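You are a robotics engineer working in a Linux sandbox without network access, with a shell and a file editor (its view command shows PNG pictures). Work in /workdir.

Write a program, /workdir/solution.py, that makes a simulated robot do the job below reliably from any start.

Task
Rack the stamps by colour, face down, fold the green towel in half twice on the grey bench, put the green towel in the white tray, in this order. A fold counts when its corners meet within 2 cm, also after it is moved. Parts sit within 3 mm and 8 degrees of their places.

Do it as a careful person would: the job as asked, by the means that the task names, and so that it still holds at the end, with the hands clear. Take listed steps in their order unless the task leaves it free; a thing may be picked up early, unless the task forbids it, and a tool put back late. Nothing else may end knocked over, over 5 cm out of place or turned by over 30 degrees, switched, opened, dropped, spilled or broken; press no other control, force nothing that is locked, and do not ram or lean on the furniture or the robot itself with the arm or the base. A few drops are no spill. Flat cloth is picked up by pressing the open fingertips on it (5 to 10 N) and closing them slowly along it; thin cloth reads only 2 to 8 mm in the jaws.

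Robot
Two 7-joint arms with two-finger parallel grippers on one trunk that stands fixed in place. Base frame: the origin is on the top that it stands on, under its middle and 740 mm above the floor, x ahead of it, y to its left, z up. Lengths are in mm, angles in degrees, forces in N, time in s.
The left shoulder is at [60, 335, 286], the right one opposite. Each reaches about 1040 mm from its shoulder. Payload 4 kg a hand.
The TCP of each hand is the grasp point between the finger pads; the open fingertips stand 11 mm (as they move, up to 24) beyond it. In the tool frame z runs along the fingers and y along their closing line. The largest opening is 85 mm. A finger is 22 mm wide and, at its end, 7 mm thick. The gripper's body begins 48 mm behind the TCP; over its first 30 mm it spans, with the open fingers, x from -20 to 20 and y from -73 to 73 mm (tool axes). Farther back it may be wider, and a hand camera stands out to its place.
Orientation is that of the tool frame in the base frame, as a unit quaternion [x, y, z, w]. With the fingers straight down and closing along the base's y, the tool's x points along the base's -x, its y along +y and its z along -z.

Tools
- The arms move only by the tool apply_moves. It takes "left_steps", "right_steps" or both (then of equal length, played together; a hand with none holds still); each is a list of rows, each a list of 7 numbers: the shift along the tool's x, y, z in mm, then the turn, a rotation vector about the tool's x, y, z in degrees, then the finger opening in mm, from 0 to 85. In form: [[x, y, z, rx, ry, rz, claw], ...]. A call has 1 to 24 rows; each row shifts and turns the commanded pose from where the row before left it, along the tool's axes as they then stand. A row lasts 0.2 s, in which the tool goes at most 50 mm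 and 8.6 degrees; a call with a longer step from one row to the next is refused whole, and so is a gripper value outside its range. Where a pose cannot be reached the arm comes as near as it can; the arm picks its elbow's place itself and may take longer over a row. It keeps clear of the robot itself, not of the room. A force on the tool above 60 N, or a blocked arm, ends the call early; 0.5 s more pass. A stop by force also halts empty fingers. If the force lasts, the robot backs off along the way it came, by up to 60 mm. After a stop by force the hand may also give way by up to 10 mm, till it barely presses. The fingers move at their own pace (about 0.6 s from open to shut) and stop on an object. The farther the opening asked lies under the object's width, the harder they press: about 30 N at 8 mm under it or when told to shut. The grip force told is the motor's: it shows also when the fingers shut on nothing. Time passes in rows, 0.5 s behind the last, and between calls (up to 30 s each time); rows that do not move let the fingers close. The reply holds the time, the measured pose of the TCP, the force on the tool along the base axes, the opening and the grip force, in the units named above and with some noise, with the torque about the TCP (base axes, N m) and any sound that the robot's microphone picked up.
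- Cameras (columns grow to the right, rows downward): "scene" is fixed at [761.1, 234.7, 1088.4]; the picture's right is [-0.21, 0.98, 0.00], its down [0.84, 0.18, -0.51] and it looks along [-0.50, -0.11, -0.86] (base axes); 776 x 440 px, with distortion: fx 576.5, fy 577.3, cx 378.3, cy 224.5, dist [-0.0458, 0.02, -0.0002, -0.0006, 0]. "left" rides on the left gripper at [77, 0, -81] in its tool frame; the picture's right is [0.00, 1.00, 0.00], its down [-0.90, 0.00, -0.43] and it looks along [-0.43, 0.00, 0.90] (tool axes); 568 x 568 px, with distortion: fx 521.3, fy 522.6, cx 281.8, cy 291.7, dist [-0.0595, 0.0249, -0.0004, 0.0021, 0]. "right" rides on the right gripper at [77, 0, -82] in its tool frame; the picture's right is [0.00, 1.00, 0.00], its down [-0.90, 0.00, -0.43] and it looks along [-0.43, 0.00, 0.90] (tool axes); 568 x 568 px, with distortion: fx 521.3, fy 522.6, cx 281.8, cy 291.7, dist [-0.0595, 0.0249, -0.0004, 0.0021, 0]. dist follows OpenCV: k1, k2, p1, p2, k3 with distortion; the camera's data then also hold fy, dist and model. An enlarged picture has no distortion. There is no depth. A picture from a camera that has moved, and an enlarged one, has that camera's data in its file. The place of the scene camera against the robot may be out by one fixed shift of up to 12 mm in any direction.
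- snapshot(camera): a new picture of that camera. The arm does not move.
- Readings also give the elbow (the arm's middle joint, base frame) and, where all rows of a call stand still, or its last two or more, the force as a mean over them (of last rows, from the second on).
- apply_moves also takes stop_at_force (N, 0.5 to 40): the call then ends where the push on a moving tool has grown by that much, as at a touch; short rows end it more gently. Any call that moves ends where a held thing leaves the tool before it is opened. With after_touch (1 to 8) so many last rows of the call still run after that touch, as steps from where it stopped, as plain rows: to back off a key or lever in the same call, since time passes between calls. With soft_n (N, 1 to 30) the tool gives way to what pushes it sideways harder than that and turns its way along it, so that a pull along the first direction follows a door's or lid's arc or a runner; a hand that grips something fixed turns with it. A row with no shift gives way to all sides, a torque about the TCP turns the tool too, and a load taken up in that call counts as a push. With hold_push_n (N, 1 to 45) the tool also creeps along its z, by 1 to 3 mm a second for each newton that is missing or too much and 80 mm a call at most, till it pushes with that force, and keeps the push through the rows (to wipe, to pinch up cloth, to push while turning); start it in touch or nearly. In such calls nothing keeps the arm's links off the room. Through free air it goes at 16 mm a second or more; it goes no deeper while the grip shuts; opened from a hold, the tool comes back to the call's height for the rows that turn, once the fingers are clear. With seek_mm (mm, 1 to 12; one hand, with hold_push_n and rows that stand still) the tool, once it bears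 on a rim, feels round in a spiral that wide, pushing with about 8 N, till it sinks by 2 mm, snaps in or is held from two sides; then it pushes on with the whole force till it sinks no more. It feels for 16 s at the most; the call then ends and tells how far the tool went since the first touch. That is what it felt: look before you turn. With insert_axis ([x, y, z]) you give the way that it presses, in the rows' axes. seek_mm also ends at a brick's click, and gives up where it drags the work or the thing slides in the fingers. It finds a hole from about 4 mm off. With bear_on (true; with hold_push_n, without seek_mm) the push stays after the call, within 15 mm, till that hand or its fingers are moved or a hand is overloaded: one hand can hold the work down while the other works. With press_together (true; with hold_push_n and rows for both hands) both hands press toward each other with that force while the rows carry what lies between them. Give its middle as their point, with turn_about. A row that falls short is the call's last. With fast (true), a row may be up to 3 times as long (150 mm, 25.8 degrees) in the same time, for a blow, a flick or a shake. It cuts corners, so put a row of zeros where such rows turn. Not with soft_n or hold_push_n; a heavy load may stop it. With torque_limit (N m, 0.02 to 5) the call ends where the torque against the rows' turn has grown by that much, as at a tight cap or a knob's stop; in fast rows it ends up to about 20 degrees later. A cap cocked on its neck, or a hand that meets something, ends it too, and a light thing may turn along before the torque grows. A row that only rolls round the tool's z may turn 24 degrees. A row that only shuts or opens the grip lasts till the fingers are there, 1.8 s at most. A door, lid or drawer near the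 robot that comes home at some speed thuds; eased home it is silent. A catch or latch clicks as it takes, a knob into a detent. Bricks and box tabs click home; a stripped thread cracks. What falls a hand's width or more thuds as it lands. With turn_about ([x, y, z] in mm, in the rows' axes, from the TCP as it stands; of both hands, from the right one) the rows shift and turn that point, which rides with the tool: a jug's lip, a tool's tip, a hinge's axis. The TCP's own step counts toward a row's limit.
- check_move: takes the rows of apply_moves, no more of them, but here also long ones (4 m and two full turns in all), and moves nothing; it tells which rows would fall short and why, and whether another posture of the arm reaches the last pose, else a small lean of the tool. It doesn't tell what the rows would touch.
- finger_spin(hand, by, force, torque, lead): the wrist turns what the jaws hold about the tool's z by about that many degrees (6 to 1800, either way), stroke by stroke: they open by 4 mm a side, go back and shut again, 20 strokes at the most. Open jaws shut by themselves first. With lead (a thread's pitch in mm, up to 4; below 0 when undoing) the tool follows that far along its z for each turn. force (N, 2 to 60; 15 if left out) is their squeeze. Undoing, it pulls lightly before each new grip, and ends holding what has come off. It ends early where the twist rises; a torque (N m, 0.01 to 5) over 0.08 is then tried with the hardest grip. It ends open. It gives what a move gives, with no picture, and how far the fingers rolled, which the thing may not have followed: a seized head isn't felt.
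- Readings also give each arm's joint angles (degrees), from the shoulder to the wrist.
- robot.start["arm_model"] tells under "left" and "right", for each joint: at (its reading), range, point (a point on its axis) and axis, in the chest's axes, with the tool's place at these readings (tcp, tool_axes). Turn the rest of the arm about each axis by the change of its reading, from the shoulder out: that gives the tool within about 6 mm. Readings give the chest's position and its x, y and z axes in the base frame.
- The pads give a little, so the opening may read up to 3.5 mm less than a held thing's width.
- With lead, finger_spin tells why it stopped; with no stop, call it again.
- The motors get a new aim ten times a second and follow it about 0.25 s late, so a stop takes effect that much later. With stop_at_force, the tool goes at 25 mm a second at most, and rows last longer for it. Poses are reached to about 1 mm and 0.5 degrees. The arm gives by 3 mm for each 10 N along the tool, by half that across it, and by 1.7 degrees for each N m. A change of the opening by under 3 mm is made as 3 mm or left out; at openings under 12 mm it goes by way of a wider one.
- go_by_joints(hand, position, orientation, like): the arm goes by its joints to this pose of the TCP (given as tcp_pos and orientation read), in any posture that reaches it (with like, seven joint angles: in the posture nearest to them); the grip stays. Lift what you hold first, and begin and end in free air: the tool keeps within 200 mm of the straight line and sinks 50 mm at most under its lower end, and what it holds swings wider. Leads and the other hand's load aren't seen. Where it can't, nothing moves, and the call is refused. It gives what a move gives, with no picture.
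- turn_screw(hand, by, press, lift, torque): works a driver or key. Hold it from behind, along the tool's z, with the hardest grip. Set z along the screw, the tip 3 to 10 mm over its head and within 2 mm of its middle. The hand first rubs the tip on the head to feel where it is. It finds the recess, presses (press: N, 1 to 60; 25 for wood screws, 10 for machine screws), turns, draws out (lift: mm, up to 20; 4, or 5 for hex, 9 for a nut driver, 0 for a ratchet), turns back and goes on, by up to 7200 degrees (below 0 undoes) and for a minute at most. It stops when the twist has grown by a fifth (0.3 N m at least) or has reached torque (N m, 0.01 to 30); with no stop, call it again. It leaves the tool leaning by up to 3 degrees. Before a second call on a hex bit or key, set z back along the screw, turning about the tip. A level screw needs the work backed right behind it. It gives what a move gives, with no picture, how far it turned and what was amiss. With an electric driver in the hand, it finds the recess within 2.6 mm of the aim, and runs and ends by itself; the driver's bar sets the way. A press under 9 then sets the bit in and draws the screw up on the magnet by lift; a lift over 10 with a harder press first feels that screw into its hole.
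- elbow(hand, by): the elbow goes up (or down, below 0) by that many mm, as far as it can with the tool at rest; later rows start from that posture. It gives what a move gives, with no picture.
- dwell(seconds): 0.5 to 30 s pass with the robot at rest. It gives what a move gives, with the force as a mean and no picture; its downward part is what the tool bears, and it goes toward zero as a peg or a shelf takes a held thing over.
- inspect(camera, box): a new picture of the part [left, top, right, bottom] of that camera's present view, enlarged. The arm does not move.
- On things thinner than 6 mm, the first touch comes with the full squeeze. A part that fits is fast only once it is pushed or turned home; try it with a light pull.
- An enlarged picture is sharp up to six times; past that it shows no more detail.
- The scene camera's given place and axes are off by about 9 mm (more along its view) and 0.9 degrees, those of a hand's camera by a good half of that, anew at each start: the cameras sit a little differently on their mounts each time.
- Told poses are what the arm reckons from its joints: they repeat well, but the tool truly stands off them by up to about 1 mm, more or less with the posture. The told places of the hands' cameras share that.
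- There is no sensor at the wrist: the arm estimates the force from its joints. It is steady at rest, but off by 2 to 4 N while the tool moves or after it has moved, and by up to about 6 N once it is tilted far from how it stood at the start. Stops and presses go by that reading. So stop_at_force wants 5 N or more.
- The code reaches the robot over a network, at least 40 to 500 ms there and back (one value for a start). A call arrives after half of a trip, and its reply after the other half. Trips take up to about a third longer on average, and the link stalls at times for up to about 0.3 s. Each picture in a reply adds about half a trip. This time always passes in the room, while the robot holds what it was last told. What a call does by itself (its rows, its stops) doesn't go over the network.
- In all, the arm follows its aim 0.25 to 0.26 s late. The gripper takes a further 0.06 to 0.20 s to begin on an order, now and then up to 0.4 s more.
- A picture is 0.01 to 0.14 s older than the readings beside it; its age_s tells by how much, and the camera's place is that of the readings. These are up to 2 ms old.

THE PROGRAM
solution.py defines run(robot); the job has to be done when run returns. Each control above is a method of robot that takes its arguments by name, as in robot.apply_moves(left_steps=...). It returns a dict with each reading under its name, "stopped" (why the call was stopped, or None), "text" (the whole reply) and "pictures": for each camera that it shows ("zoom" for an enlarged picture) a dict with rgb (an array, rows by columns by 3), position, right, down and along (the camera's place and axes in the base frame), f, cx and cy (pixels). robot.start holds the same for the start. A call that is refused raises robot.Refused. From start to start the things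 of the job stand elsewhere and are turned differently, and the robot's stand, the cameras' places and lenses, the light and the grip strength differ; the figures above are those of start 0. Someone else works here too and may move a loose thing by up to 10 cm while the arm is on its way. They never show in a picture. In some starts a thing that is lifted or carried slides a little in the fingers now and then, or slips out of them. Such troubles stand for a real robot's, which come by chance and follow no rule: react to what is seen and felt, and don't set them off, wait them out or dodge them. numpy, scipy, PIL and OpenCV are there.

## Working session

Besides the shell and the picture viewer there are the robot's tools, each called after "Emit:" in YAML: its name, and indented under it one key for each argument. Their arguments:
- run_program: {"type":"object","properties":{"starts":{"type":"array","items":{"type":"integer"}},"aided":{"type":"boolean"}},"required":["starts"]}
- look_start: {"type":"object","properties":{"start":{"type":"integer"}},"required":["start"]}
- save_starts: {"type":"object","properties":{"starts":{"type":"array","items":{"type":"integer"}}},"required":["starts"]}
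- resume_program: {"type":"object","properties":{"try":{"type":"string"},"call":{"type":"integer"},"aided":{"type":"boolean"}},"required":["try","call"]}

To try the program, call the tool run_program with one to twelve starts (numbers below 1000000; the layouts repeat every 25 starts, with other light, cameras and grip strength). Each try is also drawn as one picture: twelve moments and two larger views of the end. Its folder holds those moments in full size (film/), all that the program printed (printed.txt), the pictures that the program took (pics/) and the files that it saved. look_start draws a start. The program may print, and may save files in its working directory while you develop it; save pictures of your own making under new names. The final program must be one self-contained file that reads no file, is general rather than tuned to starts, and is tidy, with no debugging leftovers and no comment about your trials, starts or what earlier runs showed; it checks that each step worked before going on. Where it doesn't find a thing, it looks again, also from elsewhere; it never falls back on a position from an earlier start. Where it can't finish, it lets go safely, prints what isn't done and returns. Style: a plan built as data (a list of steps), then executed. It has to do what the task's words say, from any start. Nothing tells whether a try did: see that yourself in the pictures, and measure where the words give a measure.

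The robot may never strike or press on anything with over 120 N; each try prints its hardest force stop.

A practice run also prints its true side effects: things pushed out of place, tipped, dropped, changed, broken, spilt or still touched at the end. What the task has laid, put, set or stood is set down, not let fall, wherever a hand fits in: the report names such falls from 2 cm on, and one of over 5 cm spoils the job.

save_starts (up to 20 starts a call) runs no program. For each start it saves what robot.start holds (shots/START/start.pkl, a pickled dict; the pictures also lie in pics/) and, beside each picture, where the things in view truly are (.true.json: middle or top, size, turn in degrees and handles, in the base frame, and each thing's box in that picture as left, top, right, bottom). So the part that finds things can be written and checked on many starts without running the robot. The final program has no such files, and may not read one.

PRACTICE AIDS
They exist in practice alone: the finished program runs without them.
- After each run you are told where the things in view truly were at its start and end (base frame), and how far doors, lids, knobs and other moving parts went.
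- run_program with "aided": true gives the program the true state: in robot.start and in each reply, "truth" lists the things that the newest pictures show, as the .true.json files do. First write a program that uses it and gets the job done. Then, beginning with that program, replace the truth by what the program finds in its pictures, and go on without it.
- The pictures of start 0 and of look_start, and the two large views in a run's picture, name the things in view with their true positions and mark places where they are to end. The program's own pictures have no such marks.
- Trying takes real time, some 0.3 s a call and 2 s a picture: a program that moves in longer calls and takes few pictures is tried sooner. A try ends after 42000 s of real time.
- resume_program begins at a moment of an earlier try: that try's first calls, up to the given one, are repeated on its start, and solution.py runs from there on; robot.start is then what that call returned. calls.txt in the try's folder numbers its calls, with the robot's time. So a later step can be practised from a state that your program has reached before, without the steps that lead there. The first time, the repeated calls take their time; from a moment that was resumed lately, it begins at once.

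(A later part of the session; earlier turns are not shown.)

```bash
cd /workdir && wc -l src/* && cat src/00_head.py src/05_motion.py src/10_vision.py
```

```text
   60 src/00_head.py
  264 src/05_motion.py
  108 src/10_vision.py
  136 src/20_stampvision.py
  309 src/30_stamps.py
  113 src/40_towelvision.py
  439 src/50_towel.py
   52 src/90_plan.py
 1481 total
"""Racks the stamps by colour, folds the towel in half twice and lays it in the tray."""
import copy
import itertools
from collections import namedtuple

import cv2
import numpy as np
from scipy import ndimage, optimize
from scipy.spatial.transform import Rotation

# The robot (mm, degrees).
HANDS = ("left", "right")
SIDE = {"left": 1, "right": -1}
SHOULDER = {hand: np.array([60.0, 330.0 * SIDE[hand], 286.0]) for hand in HANDS}
UPPER_ARM, FOREARM, WRIST = 420.8, 314.4, 309.5
CAMERA_AT = np.array([77.0, 0.0, -81.0])
CAMERA_LEAN = 25.5
FINGERS_DOWN = Rotation.from_quat([0, 1, 0, 0])
RESTING_PLACE = {"left": (440, 560, 180), "right": (520, -210, 180)}
WIDE = 85.0
UP = np.array([0.0, 0.0, 1.0])

# The fixed bench, which has a wall along its right edge, and the sizes of the parts.
BENCH_LOW, BENCH_HIGH = np.array([-245.0, -445.0]), np.array([445.0, 745.0])
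STAMP_RADIUS, STAMP_HEIGHT, DIE_HEIGHT = 11.0, 50.0, 9.0
RACK_HEIGHT, RACK_PITCH, RING_RADIUS, RING_MIDDLE = 30.0, 44.0, 18.0, 15.3
HOLE_DEPTH = 22.0
TOWEL_WIDTH, TOWEL_LENGTH = 290.0, 385.0
TRAY_SIZE, TRAY_HEIGHT, TRAY_FLOOR = np.array([280.0, 230.0]), 30.0, 4.0

Pose = namedtuple("Pose", "position rotation")


class Trouble(Exception):
    """A step did not work as it should."""


def unit(v):
    v = np.asarray(v, float)
    return v / np.maximum(np.linalg.norm(v, axis=-1, keepdims=True), 1e-9)


def length(v):
    return np.linalg.norm(v, axis=-1)


def at_height(place, z):
    return np.array([place[0], place[1], z], float)


def heading(v):
    return float(np.degrees(np.arctan2(v[1], v[0])))


def towards(degrees):
    return np.array([np.cos(np.radians(degrees)), np.sin(np.radians(degrees)), 0.0])


def wrapped(degrees):
    return (degrees + 180) % 360 - 180
# ---------------------------------------------------------------- arms

def attitude(yaw, pitch=0.0, roll=0.0):
    """Fingers down, leaning by pitch so that the wrist lies towards yaw; the camera is opposite."""
    return Rotation.from_euler("ZYX", [yaw, pitch, roll], degrees=True) * FINGERS_DOWN


def angles_of(rotation):
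    """A hand's yaw, and its leans about the base's x and y."""
    return (rotation * FINGERS_DOWN.inv()).as_euler("zxy", degrees=True)


def tips_at(place, yaw, lean=(0.0, 0.0), opening=0.0):
    """The pose with the middle of the fingertips at a place; the wrist leans towards x and y by lean."""
    rotation = Rotation.from_euler("YX", [lean[0], -lean[1]], degrees=True) * attitude(yaw)
    return Pose(np.asarray(place, float) - rotation.apply(UP * tip_reach(opening)), rotation)


def looking_at(point, distance, yaw, pitch=CAMERA_LEAN, roll=0.0):
    """The pose from which the hand's camera has the point in the middle of its picture."""
    rotation = attitude(yaw, pitch, roll)
    sight = np.array([-np.sin(np.radians(CAMERA_LEAN)), 0, np.cos(np.radians(CAMERA_LEAN))])
    return Pose(np.asarray(point, float) - rotation.apply(CAMERA_AT + distance * sight), rotation)


def posture(hand, pose):
    """The joint angles that reach a pose with the elbow up."""
    wrist = pose.position - pose.rotation.apply(WRIST * UP) - SHOULDER[hand]
    bend = np.arccos(np.clip((wrist @ wrist - UPPER_ARM ** 2 - FOREARM ** 2) / (2 * UPPER_ARM * FOREARM), -1, 1))
    lean = (np.arctan2(length(wrist[:2]), wrist[2])
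            - np.arctan2(FOREARM * np.sin(bend), UPPER_ARM + FOREARM * np.cos(bend)))
    forearm = Rotation.from_euler("ZY", [np.radians(heading(wrist)), lean + bend])
    rest = (forearm.inv() * pose.rotation * Rotation.from_rotvec(np.pi * UP)).as_euler("ZYZ", degrees=True)
    if abs(rest[0]) > 100:
        rest = [wrapped(rest[0] + 180), -rest[1], wrapped(rest[2] + 180)]
    side = SIDE[hand]
    return np.array([-side * heading(wrist), np.degrees(lean), 0.0, np.degrees(bend),
                     side * rest[0], rest[1], side * rest[2]])


def ease(hand, pose):
    """How many degrees a pose leaves before a joint's end or an awkward posture."""
    q = posture(hand, pose)
    return min(q[1], q[3] - 20, 143 - q[3], 100 - abs(q[4]), q[5] - 8, 115 - q[5], 165 - abs(q[6]))


def turn_between(hand, start, goal, last_joint=None):
    """The change of yaw and leans between two poses, the way round that the last joint allows."""
    turn = wrapped(angles_of(goal.rotation) - angles_of(start.rotation))
    before, after = posture(hand, start), posture(hand, goal)
    if last_joint is not None:
        before[6] = last_joint + wrapped(before[6] - last_joint)
    expected = -SIDE[hand] * (after - before)[[0, 6]].sum()
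    turn[0] += 360 * round((expected - turn[0]) / 360)
    return turn


def between(start, goal, turn, part):
    return Pose(start.position + part * (goal.position - start.position),
                Rotation.from_euler("zxy", angles_of(start.rotation) + part * turn, degrees=True) * FINGERS_DOWN)


def roomy(hand, pose):
    """The pose, moved away from the shoulder where the upper arm would stand upright and the elbow swing."""
    q = posture(hand, pose)
    return Pose(pose.position + 6 * max(0, 12 - q[1]) * towards(-SIDE[hand] * q[0]), pose.rotation)


def tip_reach(opening):
    """How far the fingertips stand beyond the TCP: they advance as they shut."""
    return float(np.interp(opening, [0, 20, 40, 60, 85], [24.0, 23.6, 22.0, 18.5, 11.0]))


def hand_spheres(opening):
    """Spheres (x, y, z, radius in the tool frame) that fill the fingers, and the rest of the hand."""
    tip, half = tip_reach(opening), opening / 2
    fingers = [(x, side * (half + r), tip - back, r) for side in (-1, 1) for x in (-7, 0, 7)
               for back, r in ((3.5, 3.5), (12, 4.5), (22, 5.5), (32, 7))]
    rest = [(0, side * y, z, r) for side in (-1, 1)
            for y, z, r in ((half + 14, tip - 50, 16), (half / 2 + 34, -60, 22))]
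    rest += [(0, 0, -80, 36), (0, 0, -120, 42), (84, 0, -94, 24), (-50, 0, -100, 24), (0, 0, -WRIST, 66)]
    rest += [(60, y, -165, 26) for y in (-30, 0, 30)] + [(0, 0, z, 46) for z in (-170, -215, -260)]
    return np.array(fingers, float), np.array(rest, float)


def fixed_posts(hand):
    """The pole and the other arm's base, as upright cylinders (x, y, radius, height)."""
    x, y = SHOULDER[hand][:2]
    return [(0, 0, 62, 170), (0, 0, 25, 1500), (x, -y, 48, 230), (x, -y, 64, 760)]


def clearance(pose, opening, posts):
    """The least gap between the hand and the wall or upright cylinders."""
    posts, gaps = np.array(posts, float), []
    for spheres, spare in zip(hand_spheres(opening), (0, 4)):
        points = pose.position + pose.rotation.apply(spheres[:, :3])
        beside = length(points[:, None, :2] - posts[:, :2]) - posts[:, 2]
        above = points[:, None, 2] - posts[:, 3]
        apart = np.where((beside > 0) & (above > 0), np.hypot(beside, above), np.maximum(beside, above))
        apart = np.minimum(apart.min(1), points[:, 1] - BENCH_LOW[1])
        gaps.append((apart - spheres[:, 3]).min() - spare)
    return min(gaps)


class Arms:
    """Moves the hands through poses given in the base frame, and takes the pictures."""

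    def __init__(self, robot):
        self.robot = robot
        self.reading = robot.start
        self.grip = {hand: WIDE for hand in HANDS}
        self.mount = {camera: np.zeros(6) for camera in (*HANDS, "scene")}
        self.grey = {}
        self.posts = []

    def pose(self, hand):
        return Pose(np.array(self.reading[hand + "_tcp_pos"], float),
                    Rotation.from_quat(self.reading[hand + "_orientation"]))

    def tips(self, hand):
        pose = self.pose(hand)
        return pose.position + pose.rotation.apply(UP * tip_reach(self.opening(hand)))

    def opening(self, hand):
        return self.reading[hand + "_grip_width"]

    def force(self, hand):
        return np.array(self.reading[hand + "_wrist_force"], float)

    def shifted(self, hand, shift):
        pose = self.pose(hand)
        return Pose(pose.position + shift, pose.rotation)

    def pause(self):
        """Lets the arms come to rest, and reads them again."""
        self.reading = self.robot.dwell(seconds=0.5)

    def look(self, camera):
        self.pause()
        fingers = (self.pose(camera), self.opening(camera)) if camera in HANDS else None
        return View(self.robot.snapshot(camera=camera)["pictures"][camera], self.mount[camera], fingers)

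    def look_closely(self, point, reach):
        """The scene camera's enlarged picture of the bench round a point."""
        scene = self.look("scene")
        self.grey["scene"] = bench_grey(scene)
        rim = np.clip(scene.pixels(circle_points(point, [reach])[:, 0]), 0, scene.rgb.shape[1::-1]).astype(int)
        return View(self.robot.inspect(camera="scene", box=np.r_[rim.min(0), rim.max(0)].tolist())["pictures"]["zoom"])

    def follow(self, paths, grips=None, **options):
        """Plays one pose (and opening) a row for each hand given; tells why it stopped, if it did."""
        rows = {}
        for hand, path in paths.items():
            openings = np.broadcast_to((grips or {}).get(hand, self.grip[hand]), len(path))
            rows[hand] = [np.r_[a.rotation.inv().apply(b.position - a.position),
                                (a.rotation.inv() * b.rotation).as_rotvec(degrees=True), opening].tolist()
                          for a, b, opening in zip([self.pose(hand), *path], path, openings)]
            self.grip[hand] = float(openings[-1])
        for first in range(0, len(next(iter(rows.values()))), 24):
            steps = {hand + "_steps": rows[hand][first:first + 24] for hand in rows}
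            self.reading = self.robot.apply_moves(**steps, **options)
            if self.reading["stopped"]:
                break
        return self.reading["stopped"]

    def turn_to(self, hand, goal):
        return turn_between(hand, self.pose(hand), goal, self.reading[hand + "_joint angles"][6])

    def push(self, goals, step=40.0, grips=None, **options):
        """Goes straight from goal to goal (a pose or a list of them for each hand), at most step mm a row.

        grips gives one opening for a hand, or one for each goal. Tells why it stopped, if it did."""
        ways = {hand: [goal] if isinstance(goal, Pose) else list(goal) for hand, goal in goals.items()}
        paths, counts = {hand: [] for hand in ways}, []
        for ends in zip(*ways.values()):
            legs = [(path[-1], end, turn_between(hand, path[-1], end)) if path
                    else (self.pose(hand), end, self.turn_to(hand, end))
                    for (hand, path), end in zip(paths.items(), ends)]
            counts.append(1 + int(max(max(length(b.position - a.position) / step, length(turn) / 6.5)
                                      for a, b, turn in legs)))
            for path, leg in zip(paths.values(), legs):
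                path += [between(*leg, part) for part in np.linspace(0, 1, counts[-1] + 1)[1:]]
        openings = {hand: np.repeat(np.broadcast_to(grip, len(counts)), counts) for hand, grip in (grips or {}).items()}
        watch(self, paths)  #dev
        return self.follow(paths, openings, **options)

    def move(self, goals, step=40.0, grips=None):
        """Goes straight to the goals through free air."""
        stopped = self.push(goals, step, grips)
        if stopped:
            raise Trouble(stopped)
        for hand, goal in goals.items():
            goal = goal if isinstance(goal, Pose) else goal[-1]
            if self.miss(hand, goal) > 15:
                log(self.pose(hand).position, self.reading[hand + "_joint angles"], self.reading["text"].split("chest axes")[1][60:])
                raise Trouble(f"the {hand} hand did not get to {goal.position.round()}")

    def raise_elbow(self, hand):
        """Brings an elbow that has drifted sideways back to the top."""
        if abs(self.reading[hand + "_joint angles"][2]) > 35:
            self.reading = self.robot.elbow(hand=hand, by=150)
            log("elbow", hand, self.reading[hand + "_joint angles"][:3])

    def travel(self, hand, goal, opening=WIDE, step=45.0):
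        """Goes to a pose over the things on the bench; next to the wall or a post, the hand turns out in the open."""
        self.raise_elbow(hand)
        start, turn = self.pose(hand), self.turn_to(hand, goal)
        way = [roomy(hand, between(start, goal, turn, part)) for part in (0.25, 0.5, 0.75)] + [goal]
        gaps = [clearance(between(start, goal, turn, part), opening, fixed_posts(hand))
                for part in np.linspace(0, 1, 20)]
        if min(gaps) < min(25, gaps[0] - 1, gaps[-1] - 1):
            middle = np.clip((start.position + goal.position) / 2, (280, -180, 0), (450, 330, 0))
            middle[2] = max(start.position[2], goal.position[2]) + 10
            way = [roomy(hand, Pose(middle, pose.rotation)) for pose in (start, *way)] + [goal]
        self.move({hand: way}, step, {hand: opening})

    def look_down(self, hand, point, distance):
        """A picture of a point from above, from the easy pose that takes the least turning."""
        def merit(pose):
            room = min(ease(hand, pose), clearance(pose, WIDE, fixed_posts(hand)) / 2, 15)
            return room - abs(self.turn_to(hand, pose)[0]) / 50 + length(angles_of(pose.rotation)[1:]) / 5

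        poses = [looking_at(point, distance, yaw, pitch) for yaw in range(0, 360, 15) for pitch in (CAMERA_LEAN, 12)]
        self.travel(hand, max(poses, key=merit))
        return self.look(hand)

    def miss(self, hand, goal):
        """How far a hand stands from a pose, in mm or degrees."""
        pose = self.pose(hand)
        return max(length(pose.position - goal.position), np.degrees((pose.rotation.inv() * goal.rotation).magnitude()))

    def settle(self, hand, goal):
        """Goes to a pose close by and corrects what the motors leave over."""
        for _ in range(4):
            self.pause()
            if self.miss(hand, goal) < 0.5:
                break
            self.move({hand: goal}, 10)

    def set_grip(self, grips, rows=1):
        """Changes the openings evenly over so many rows, with the hands at rest."""
        ramps = {hand: np.linspace(min(self.opening(hand), WIDE), grips[hand], rows + 1)[1:].clip(0, WIDE)
                 for hand in grips}
        self.follow({hand: [self.pose(hand)] * rows for hand in grips}, ramps)

    def swing(self, hand, goal):
        """Goes to a pose high in free air by the joints, ending with the elbow up."""
        self.reading = self.robot.go_by_joints(
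            hand=hand, position=goal.position.tolist(), orientation=goal.rotation.as_quat().tolist(),
            like=posture(hand, goal).tolist())
        if self.reading["stopped"]:
            raise Trouble(self.reading["stopped"])

    def rest(self, hand):
        """Takes an empty hand up and out of the other's way, and sets its elbow right if it has wandered."""
        goal = tips_at(RESTING_PLACE[hand], 135 * SIDE[hand])
        if self.miss(hand, goal) > 15:
            height = self.tips(hand)[2]
            if height < 95:
                self.move({hand: self.shifted(hand, (110 - height) * UP)}, 25, {hand: max(self.grip[hand], 30)})
            self.travel(hand, goal)
        if np.abs(posture(hand, goal) - self.reading[hand + "_joint angles"]).max() > 60:
            log("re-swing", hand, self.reading[hand + "_joint angles"])
            self.swing(hand, goal)
# ---------------------------------------------------------------- pictures

class View:
    """A picture with its camera, corrected by that camera's mounting error."""

    def __init__(self, picture, mount=None, fingers=None):
        self.picture, self.fingers = picture, fingers
        self.rgb = np.asarray(picture["rgb"], np.float32)
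        self.focal = np.array([picture["f"], picture.get("fy", picture["f"])], float)
        self.middle = np.array([picture["cx"], picture["cy"]], float) - 0.5
        self.lens = np.array(picture.get("dist", np.zeros(5)), float)
        self.remount(np.zeros(6) if mount is None else mount)

    def remount(self, mount):
        """mount: the camera's shift (mm) and turn (degrees) in its own axes."""
        told = np.array([self.picture[k] for k in ("right", "down", "along")], float).T
        self.origin = np.array(self.picture["position"], float) + told @ mount[:3]
        self.axes = told @ Rotation.from_rotvec(mount[3:6], degrees=True).as_matrix()

    def pixels(self, points):
        local = (np.asarray(points, float) - self.origin) @ self.axes
        depth = np.maximum(local[..., 2], 1e-3)
        x, y = np.clip(local[..., 0] / depth, -2, 2), np.clip(local[..., 1] / depth, -2, 2)
        k1, k2, p1, p2, k3 = self.lens
        r2 = x * x + y * y
        gain = 1 + r2 * (k1 + r2 * (k2 + r2 * k3))
        bent = [x * gain + 2 * p1 * x * y + p2 * (r2 + 2 * x * x),
                y * gain + p1 * (r2 + 2 * y * y) + 2 * p2 * x * y]
        return np.stack(bent, -1) * self.focal + self.middle

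    def rays(self, pixels):
        pixels = np.asarray(pixels, float)
        flat = ((pixels - self.middle) / self.focal).reshape(-1, 1, 2)
        flat = cv2.undistortPoints(flat, np.eye(3), self.lens).reshape(-1, 2)
        rays = np.c_[flat, np.ones(len(flat))] @ self.axes.T
        return unit(rays).reshape(pixels.shape[:-1] + (3,))

    def on_level(self, pixels, z):
        """Where the pixels' rays meet the level plane at height z."""
        rays = self.rays(pixels)
        return self.origin + rays * ((z - self.origin[2]) / np.minimum(rays[..., 2:], -1e-3))

    def shows(self, points, margin=0):
        at = self.pixels(points)
        size = np.array(self.rgb.shape[1::-1])
        return np.all((at >= margin) & (at <= size - 1 - margin), -1)

    def sees(self, points):
        """Whether points lie in the picture, and not behind the fingers of the camera's own hand."""
        if self.fingers is None:
            return self.shows(points, 2)
        pose, opening = self.fingers
        axes = pose.rotation.as_matrix()
        eye, rays = (self.origin - pose.position) @ axes, (points - self.origin) @ axes
        passing = eye + rays * ((tip_reach(opening) - eye[2]) / np.maximum(rays[..., 2:], 1e-3))
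        behind, aside = 15 - passing[..., 0], np.abs(passing[..., 1]) - opening / 2
        return self.shows(points, 2) & ~((behind > 0) & (aside > -3) & (aside < 12 + behind))

    def sample(self, points, image=None):
        """The values of the picture (or of an image like it) at a grid of points."""
        at = self.pixels(points).astype(np.float32)
        return cv2.remap(self.rgb if image is None else image, at[..., 0], at[..., 1],
                         cv2.INTER_LINEAR, borderMode=cv2.BORDER_REPLICATE)


class Grid:
    """A level raster over the bench; rows run along x, columns along y."""

    def __init__(self, low, high, z, cell):
        self.low, self.cell = np.array(low[:2], float), cell
        x, y = np.meshgrid(np.arange(low[0], high[0], cell), np.arange(low[1], high[1], cell), indexing="ij")
        self.points = np.stack([x, y, np.full_like(x, z)], -1).astype(float)
        self.shape = x.shape

    def place(self, index):
        return self.low + self.cell * np.asarray(index, float)

    def index(self, place):
        return (np.asarray(place, float)[..., :2] - self.low) / self.cell


def circle_points(centre, radii, count=72):
    """Level circles round a point, as an array of angles by radii by 3."""
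    angles = np.linspace(0, 2 * np.pi, count, endpoint=False)
    spokes = np.stack([np.cos(angles), np.sin(angles), 0 * angles], -1)
    return np.asarray(centre, float) + spokes[:, None] * np.asarray(radii, float)[None, :, None]


def fit_circle(view, centre, radius, reach=2.5):
    """Fits a level circle to the edge near the given one: centre, radius, share of the edge seen."""
    centre, share = np.array(centre, float), 0.0
    for span in (reach, 1.5):
        radii = radius + np.linspace(-span, span, 41)
        points = circle_points(centre, radii)
        change = np.linalg.norm(ndimage.gaussian_filter1d(view.sample(points), 2.5, axis=1, order=1), axis=2)
        weight = np.maximum(change - 0.6 * change.max(1, keepdims=True), 0) + 1e-9
        edge = (points[..., :2] * weight[..., None]).sum(1) / weight.sum(1)[:, None]
        fit = optimize.least_squares(lambda c: np.linalg.norm(edge - c[:2], axis=1) - c[2],
                                     [*centre[:2], radius], loss="cauchy", f_scale=0.2)
        centre[:2], radius = fit.x[:2], fit.x[2]
        share = np.mean((np.abs(fit.fun) < 0.5) & view.shows(points[:, -1]))
    return centre, radius, share


def peaks(score, floor, spacing):
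    """The local maxima of a score image above a floor, best first."""
    found = np.argwhere((score == ndimage.maximum_filter(score, int(spacing))) & (score > floor))
    return sorted(map(tuple, found), key=lambda at: -score[at])
```

```bash
cd /workdir && cat src/30_stamps.py
```

```text
# ---------------------------------------------------------------- racking the stamps

STAMP_OPENING, STAMP_RELEASE = 36.0, 29.0
GRIP_DEPTH = 20.0
CARRY_HEIGHT = 80.0
NUDGES = [0 * UP] + [reach * towards(turn + third) for reach, turn in ((0.8, 0), (1.2, 60)) for third in (0, 120, 240)]
PAD_MIDDLE, CLOSING_LINE = np.array([0.0, 0.0, 17.0]), np.array([0.0, 1.0, 0.0])

# A stamp in the hand: where and how it was taken, its face's centre and its axis in the tool frame,
# and by how many rows the camera showed its landmarks off their places when it was taken.
Hold = namedtuple("Hold", "origin rotation face axis bias")


def landmarks(hold):
    """The centre of a held stamp's back and the front of its die's edge, in the tool frame."""
    front = np.cross(hold.axis, CLOSING_LINE)
    return hold.face + [STAMP_HEIGHT * hold.axis, DIE_HEIGHT * hold.axis + STAMP_RADIUS * front]


def slipped(hold, shift, slide, tilt):
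    """The hold after the stamp has moved across and along itself, and turned between the pads."""
    turn = Rotation.from_rotvec(tilt * CLOSING_LINE, degrees=True)
    face = hold.face + shift * np.cross(hold.axis, CLOSING_LINE) - slide * hold.axis
    return hold._replace(face=PAD_MIDDLE + turn.apply(face - PAD_MIDDLE), axis=turn.apply(hold.axis))


def grip_on_top(top, yaw, pitch):
    """The pose in which the fingers reach GRIP_DEPTH down the sides of an upright stamp."""
    rotation = attitude(yaw, pitch)
    lean = np.radians(abs(pitch))
    pad = np.asarray(top, float) + UP * (11 * (np.cos(lean) + np.sin(lean)) - GRIP_DEPTH)
    return Pose(pad - rotation.apply(UP * (tip_reach(2 * STAMP_RADIUS) - 11)), rotation)


class StampWork:
    """Puts each stamp into the hole of its colour. The left arm reaches all of them clear of the wall."""

    def __init__(self, arms):
        self.arms, self.hand = arms, "left"
        self.holes = np.zeros((0, 3))
        self.shades = np.zeros((0, 3))
        self.tints = {}
        self.petals = {}
        self.loose = {}
        self.racked = set()
        self.hold = None
        self.tops = np.zeros((0, 3))

    def name(self, stamp):
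        return colour_name(self.shades[stamp]) + " stamp"

    def make_room(self):
        """Parks the right arm high up and brings the left one over the stamps."""
        self.arms.swing("right", Pose(np.array([610.0, -180.0, 615.0]), attitude(-75, 0, 50)))
        self.arms.swing("left", looking_at([300, -80, STAMP_HEIGHT], 330, 75))

    def view_from(self, pose, opening=WIDE):
        self.arms.travel(self.hand, pose, opening)
        return self.arms.look(self.hand)

    def overview(self, distance=330):
        """Pictures from above of the stretch of bench beside the wall."""
        for x, y in ((220, -100), (220, -265), (340, -290), (340, -110), (340, 70), (240, 70)):
            yield self.arms.look_down(self.hand, [x, y, STAMP_HEIGHT], distance)

    def find_rack(self):
        """Finds the holes and their colours, and from views of them the camera's mounting error."""
        self.make_room()
        for view in itertools.chain(self.overview(), self.overview(260)):
            rings = find_rings(view)
            if len(rings) >= 3:
                break
        else:
            raise Trouble("the rack is not to be seen")
        for distance in (330, 270):
            view = self.view_from(looking_at((rings.min(0) + rings.max(0)) / 2, distance, 90, 20))
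            rings = find_rings(view)
            if len(rings) < 3:
                raise Trouble("the rack is not to be seen from above")
        views = [view] + [self.view_from(looking_at(rings.mean(0), 215, yaw, pitch))
                          for yaw, pitch in ((30, 10), (90, 0), (150, 10), (220, -5))]
        for _ in range(2):
            sightings = [(number, length(rings - ring).argmin(), view.pixels(ring))
                         for number, view in enumerate(views) for ring in find_rings(view)
                         if length(rings - ring).min() < 20]
            mount, rings = calibrate(views, sightings, rings, free=True)
        if len(sightings) < 3 * len(rings) or np.abs(rings[:, 2] - RACK_HEIGHT).max() > 3:
            raise Trouble("the views of the rack do not agree")
        self.arms.mount[self.hand], self.holes = mount, rings
        self.arms.grey[self.hand] = bench_grey(views[0])
        self.shades = np.median([[tint(np.median(view.sample(circle_points(ring, [RING_MIDDLE]))[:, 0], 0), grey)
                                  for ring in rings] for view, grey in zip(views, map(bench_grey, views))], 0)
        log("mount", mount, "holes", rings.mean(0), [self.name(i) for i in range(len(rings))])

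    def top_height(self):
        return STAMP_HEIGHT + self.holes[:, 2].mean() - RACK_HEIGHT

    def survey(self):
        """Finds the stamps. Each has a flower of its own, and is paired with a hole by its colour."""
        places = {}
        for distance in (330, 270):
            for view in self.overview(distance):
                grey = bench_grey(view)
                for centre, petals, colour in find_stamp_tops(view, seen_grid(view, self.top_height(), 0.5)):
                    self.tints.setdefault(petals, []).append(tint(colour, grey))
                    places.setdefault(petals, []).append(centre)
            if len(places) >= len(self.holes):
                break
        if not places:
            raise Trouble("no stamp is to be seen")
        flowers = list(self.tints)
        unlike = length(np.array([np.median(self.tints[petals], 0) for petals in flowers])[:, None] - self.shades)
        self.petals = {stamp: flowers[flower] for flower, stamp in zip(*optimize.linear_sum_assignment(unlike ** 2))}
        tops = {stamp: np.median(places[petals], 0) for stamp, petals in self.petals.items() if petals in places}
        self.racked = {stamp for stamp, top in tops.items() if length((self.holes[stamp] - top)[:2]) < 12}
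        self.loose = {stamp: top for stamp, top in tops.items() if length((self.holes - top)[:, :2]).min() > 25}
        log("survey", {self.name(k)[:-6]: (v, len(places.get(v, ()))) for k, v in self.petals.items()}, len(self.loose), len(self.racked))

    def posts(self, without):
        others = [(*top[:2], STAMP_RADIUS, STAMP_HEIGHT) for stamp, top in self.loose.items() if stamp != without]
        racked = [(*self.holes[stamp][:2], STAMP_RADIUS, STAMP_HEIGHT + 8) for stamp in self.racked]
        return fixed_posts(self.hand) + others + racked

    def merit(self, pose, opening, posts):
        """How roomy and easy a pose and the way straight up from it are."""
        raised = Pose(pose.position + CARRY_HEIGHT * UP, pose.rotation)
        gap = min(clearance(pose, opening, posts), clearance(raised, opening, posts))
        return min(gap, 10) + min(gap, 3) * 4 + min(min(ease(self.hand, pose), ease(self.hand, raised)), 10)

    def choose_grip(self, stamp):
        """The pitch of the hand, and its yaw at the stamp and at the hole, that leave it most room."""
        posts, choices = self.posts(stamp), []
        seat = at_height(self.holes[stamp], STAMP_HEIGHT)
        for pitch in (0, 10, -10, 20, -20, 30, -30):
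            def best(top, opening):
                return max((self.merit(grip_on_top(top, yaw, pitch), opening, posts) - abs(yaw - 135) / 200, yaw)
                           for yaw in range(-30, 270, 15))
            (take, take_yaw), (put, put_yaw) = best(self.loose[stamp], STAMP_OPENING), best(seat, STAMP_RELEASE)
            choices.append((take + put - abs(pitch) / 10, pitch, take_yaw, put_yaw))
        log("grip", max(choices))
        return max(choices)[1:]

    def check_grip(self):
        if abs(self.arms.opening(self.hand) - 2 * STAMP_RADIUS) > 4:
            self.hold = None
            raise Trouble("the stamp is not in the fingers")

    def sight(self, view, stamp):
        """The rows of a picture in which the held stamp's landmarks are seen."""
        position, rotation = self.arms.pose(self.hand)
        face, axis = position + rotation.apply(self.hold.face), rotation.apply(self.hold.axis)
        back = find_shaded_flower(view, face + STAMP_HEIGHT * axis, self.petals[stamp], 9)
        edge = find_die_edge(view, face, axis, np.cross(axis, rotation.apply(CLOSING_LINE)))
        return view.pixels([back, edge])[:, 1]

    def expect(self, view, hold):
        """The rows of a picture in which a hold has its landmarks."""
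        position, rotation = self.arms.pose(self.hand)
        return view.pixels(position + rotation.apply(landmarks(hold)))[:, 1] + hold.bias

    def note_slip(self, view, stamp, slide):
        """Corrects the hold by what a picture shows; slide is how far the stamp may well have slid along itself."""
        seen = self.sight(view, stamp)
        log("sight", seen - self.expect(view, self.hold), (thing(self.name(stamp)[:-6] + " clay") or {}).get("tilt"))
        if np.abs(seen - self.expect(view, self.hold)).max() > 2:
            fit = optimize.least_squares(
                lambda slip: np.r_[seen - self.expect(view, slipped(self.hold, *slip)), slip / (1, slide, 15)], (0, 0, 0))
            self.hold = slipped(self.hold, *fit.x)
            log("slipped", fit.x)

    def grasp(self, stamp, pose, face, axis):
        """Comes down to a pose, grips the stamp that has this face and axis, and lifts it."""
        arms, hand = self.arms, self.hand
        arms.move({hand: Pose(pose.position + (GRIP_DEPTH + 6) * UP, pose.rotation)}, 20, {hand: STAMP_OPENING})
        if arms.push({hand: pose}, 5, stop_at_force=8):
            raise Trouble("the fingers met something beside the stamp")
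        arms.set_grip({hand: 0}, 3)
        view, (position, rotation) = arms.look(hand), arms.pose(hand)
        self.hold = Hold(at_height(face, 0), pose.rotation,
                         rotation.inv().apply(face - position), rotation.inv().apply(axis), 0)
        self.check_grip()
        self.hold = self.hold._replace(bias=self.sight(view, stamp) - self.expect(view, self.hold))
        log("gripped", arms.opening(hand), self.hold.face, angles_of(rotation), self.hold.bias)
        arms.move({hand: arms.shifted(hand, CARRY_HEIGHT * UP)}, 20)
        self.check_grip()

    def standing(self, place, rotation):
        """The pose, turned least from a rotation, in which the held stamp stands upright on a place."""
        axis = rotation.apply(self.hold.axis)
        upright = Rotation.from_rotvec(unit(np.cross(axis, UP)) * np.arccos(min(axis[2], 1))) * rotation
        return Pose(place - upright.apply(self.hold.face), upright)

    def insert(self, stamp, rotation):
        """Lowers the held stamp into its hole, aiming by a picture of both. If it meets the rim, it tries close by."""
        arms, hand, hole = self.arms, self.hand, self.holes[stamp]
        aim = hole.copy()

        def over_hole(height):
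            return self.standing(aim + height * UP, rotation)

        def depth():
            return over_hole(0).position[2] - arms.pose(hand).position[2]

        for nudge in NUDGES:
            arms.move({hand: over_hole(40)}, 15)
            view, pose = arms.look(hand), arms.pose(hand)
            self.check_grip()
            back = pose.position + pose.rotation.apply(self.hold.face + STAMP_HEIGHT * self.hold.axis)
            ring, _, share = fit_circle(view, hole, RING_RADIUS)
            slid = find_shaded_flower(view, back, self.petals[stamp], 10) - back
            aim = (ring if share > 0.5 else hole) - slid + nudge
            log("aim", (aim - hole)[:2], (ring - hole)[:2], round(share, 2))
            arms.move({hand: over_hole(20)}, 15)
            if not arms.push({hand: over_hole(3)}, 4, stop_at_force=7):
                arms.settle(hand, over_hole(3))
                arms.push({hand: over_hole(-RACK_HEIGHT)}, 2.5, stop_at_force=7)
            log("down", arms.pose(hand).position - over_hole(0).position)
            if depth() < -1:
                self.hold = self.hold._replace(face=self.hold.face + depth() * self.hold.axis)
            if depth() >= HOLE_DEPTH / 2:
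                return
        raise Trouble(f"the {self.name(stamp)} does not go into its hole")

    def rack(self, stamp):
        arms, hand = self.arms, self.hand
        log("==", self.name(stamp))
        pitch, yaw, put_yaw = self.choose_grip(stamp)
        view = self.view_from(grip_on_top(self.loose[stamp] + CARRY_HEIGHT * UP, yaw, pitch), STAMP_OPENING + 14)
        flowers = find_flowers(view, Grid(self.loose[stamp] - 15, self.loose[stamp] + 15, self.top_height(), 0.4))
        top = next((centre for centre, petals, _ in flowers if petals == self.petals[stamp]), None)
        if top is None:
            raise Trouble(f"the {self.name(stamp)} is no longer where it was")
        self.grasp(grip_on_top(top, yaw, pitch), top - STAMP_HEIGHT * UP, UP)
        arms.travel(hand, self.standing(at_height(self.holes[stamp], CARRY_HEIGHT), attitude(put_yaw, pitch)), 0, 25)
        self.insert(stamp, attitude(put_yaw, pitch))
        self.release()
        del self.loose[stamp]
        self.racked.add(stamp)

    def rise(self):
        """Takes the hand straight up, to where it carries a stamp over the others."""
        height = CARRY_HEIGHT + STAMP_HEIGHT - self.arms.pose(self.hand).position[2]
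        if height > 5:
            self.arms.move({self.hand: self.arms.shifted(self.hand, height * UP)}, 20)

    def release(self):
        self.arms.set_grip({self.hand: max(STAMP_RELEASE, self.arms.grip[self.hand])})
        self.hold = None
        self.rise()

    def stand_down(self, place, rotation):
        """Stands the held stamp on the bench."""
        arms, hand = self.arms, self.hand
        arms.travel(hand, self.standing(place + CARRY_HEIGHT * UP, rotation), 0, 25)
        arms.push({hand: self.standing(place - 10 * UP, rotation)}, 4, stop_at_force=7)
        if arms.pose(hand).position[2] > self.standing(place + 20 * UP, rotation).position[2]:
            raise Trouble("something is in the way of the stamp")
        self.release()

    def let_go(self):
        """Stands a stamp that is still in the hand back where it came from, and raises the hand."""
        if self.hold and self.arms.opening(self.hand) > STAMP_RADIUS:
            self.rise()
            self.stand_down(self.hold.origin, self.hold.rotation)
        else:
            self.release()

    def rack_all(self):
        self.survey()
        for stamp in sorted(self.loose, key=lambda stamp: length(self.loose[stamp] - self.holes.mean(0))):
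            self.rack(stamp)

    def rack_grid(self):
        """A raster through the backs of the racked stamps."""
        return Grid(self.holes.min(0) - 35, self.holes.max(0) + 35, self.holes[:, 2].mean() + STAMP_HEIGHT - HOLE_DEPTH, 0.5)

    def check_rack(self):
        """Makes sure that each hole has its own stamp in it, back up."""
        tops = {}
        for distance, yaw, pitch in ((270, 90, 20), (220, 120, 15), (240, 60, 15)):
            view = self.view_from(looking_at(self.holes.mean(0), distance, yaw, pitch))
            for centre, petals, _ in find_flowers(view, self.rack_grid()):
                apart = length(self.holes[:, :2] - centre[:2])
                if apart.min() < 4 and self.petals.get(apart.argmin()) == petals:
                    tops.setdefault(apart.argmin(), centre)
            if len(tops) == len(self.holes):
                break
        self.tops = np.array(list(tops.values()))
        missing = [self.name(stamp) for stamp in range(len(self.holes)) if stamp not in tops]
        if missing:
            raise Trouble("not in the rack: " + ", ".join(missing))
        self.arms.posts = [(x, y, 0.75 * RACK_PITCH, z) for x, y, z in self.tops]

    def hand_over(self):
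        """Brings the right hand in, and finds its camera's mounting error from the racked stamps."""
        arms, middle = self.arms, self.tops.mean(0)
        arms.rest("left")
        arms.swing("right", looking_at(middle + (90, 0, 0), 330, 0, 35, -12))
        views = []
        for station in ((300, 0, 35, -12), (175, 0, 25, -20), (175, -30, 45, -15)):
            arms.move({"right": looking_at(middle, *station)})
            views.append(arms.look("right"))
        sightings = [(number, length(self.tops - centre).argmin(), view.pixels(centre))
                     for number, view in enumerate(views) for centre, *_ in find_flowers(view, self.rack_grid())]
        if len(sightings) < 2 * len(self.tops):
            raise Trouble("the right hand's camera does not see the racked stamps")
        arms.mount["right"], _ = calibrate(views, sightings, self.tops, free=False)
        arms.grey["right"] = bench_grey(views[0])
        arms.rest("right")
```

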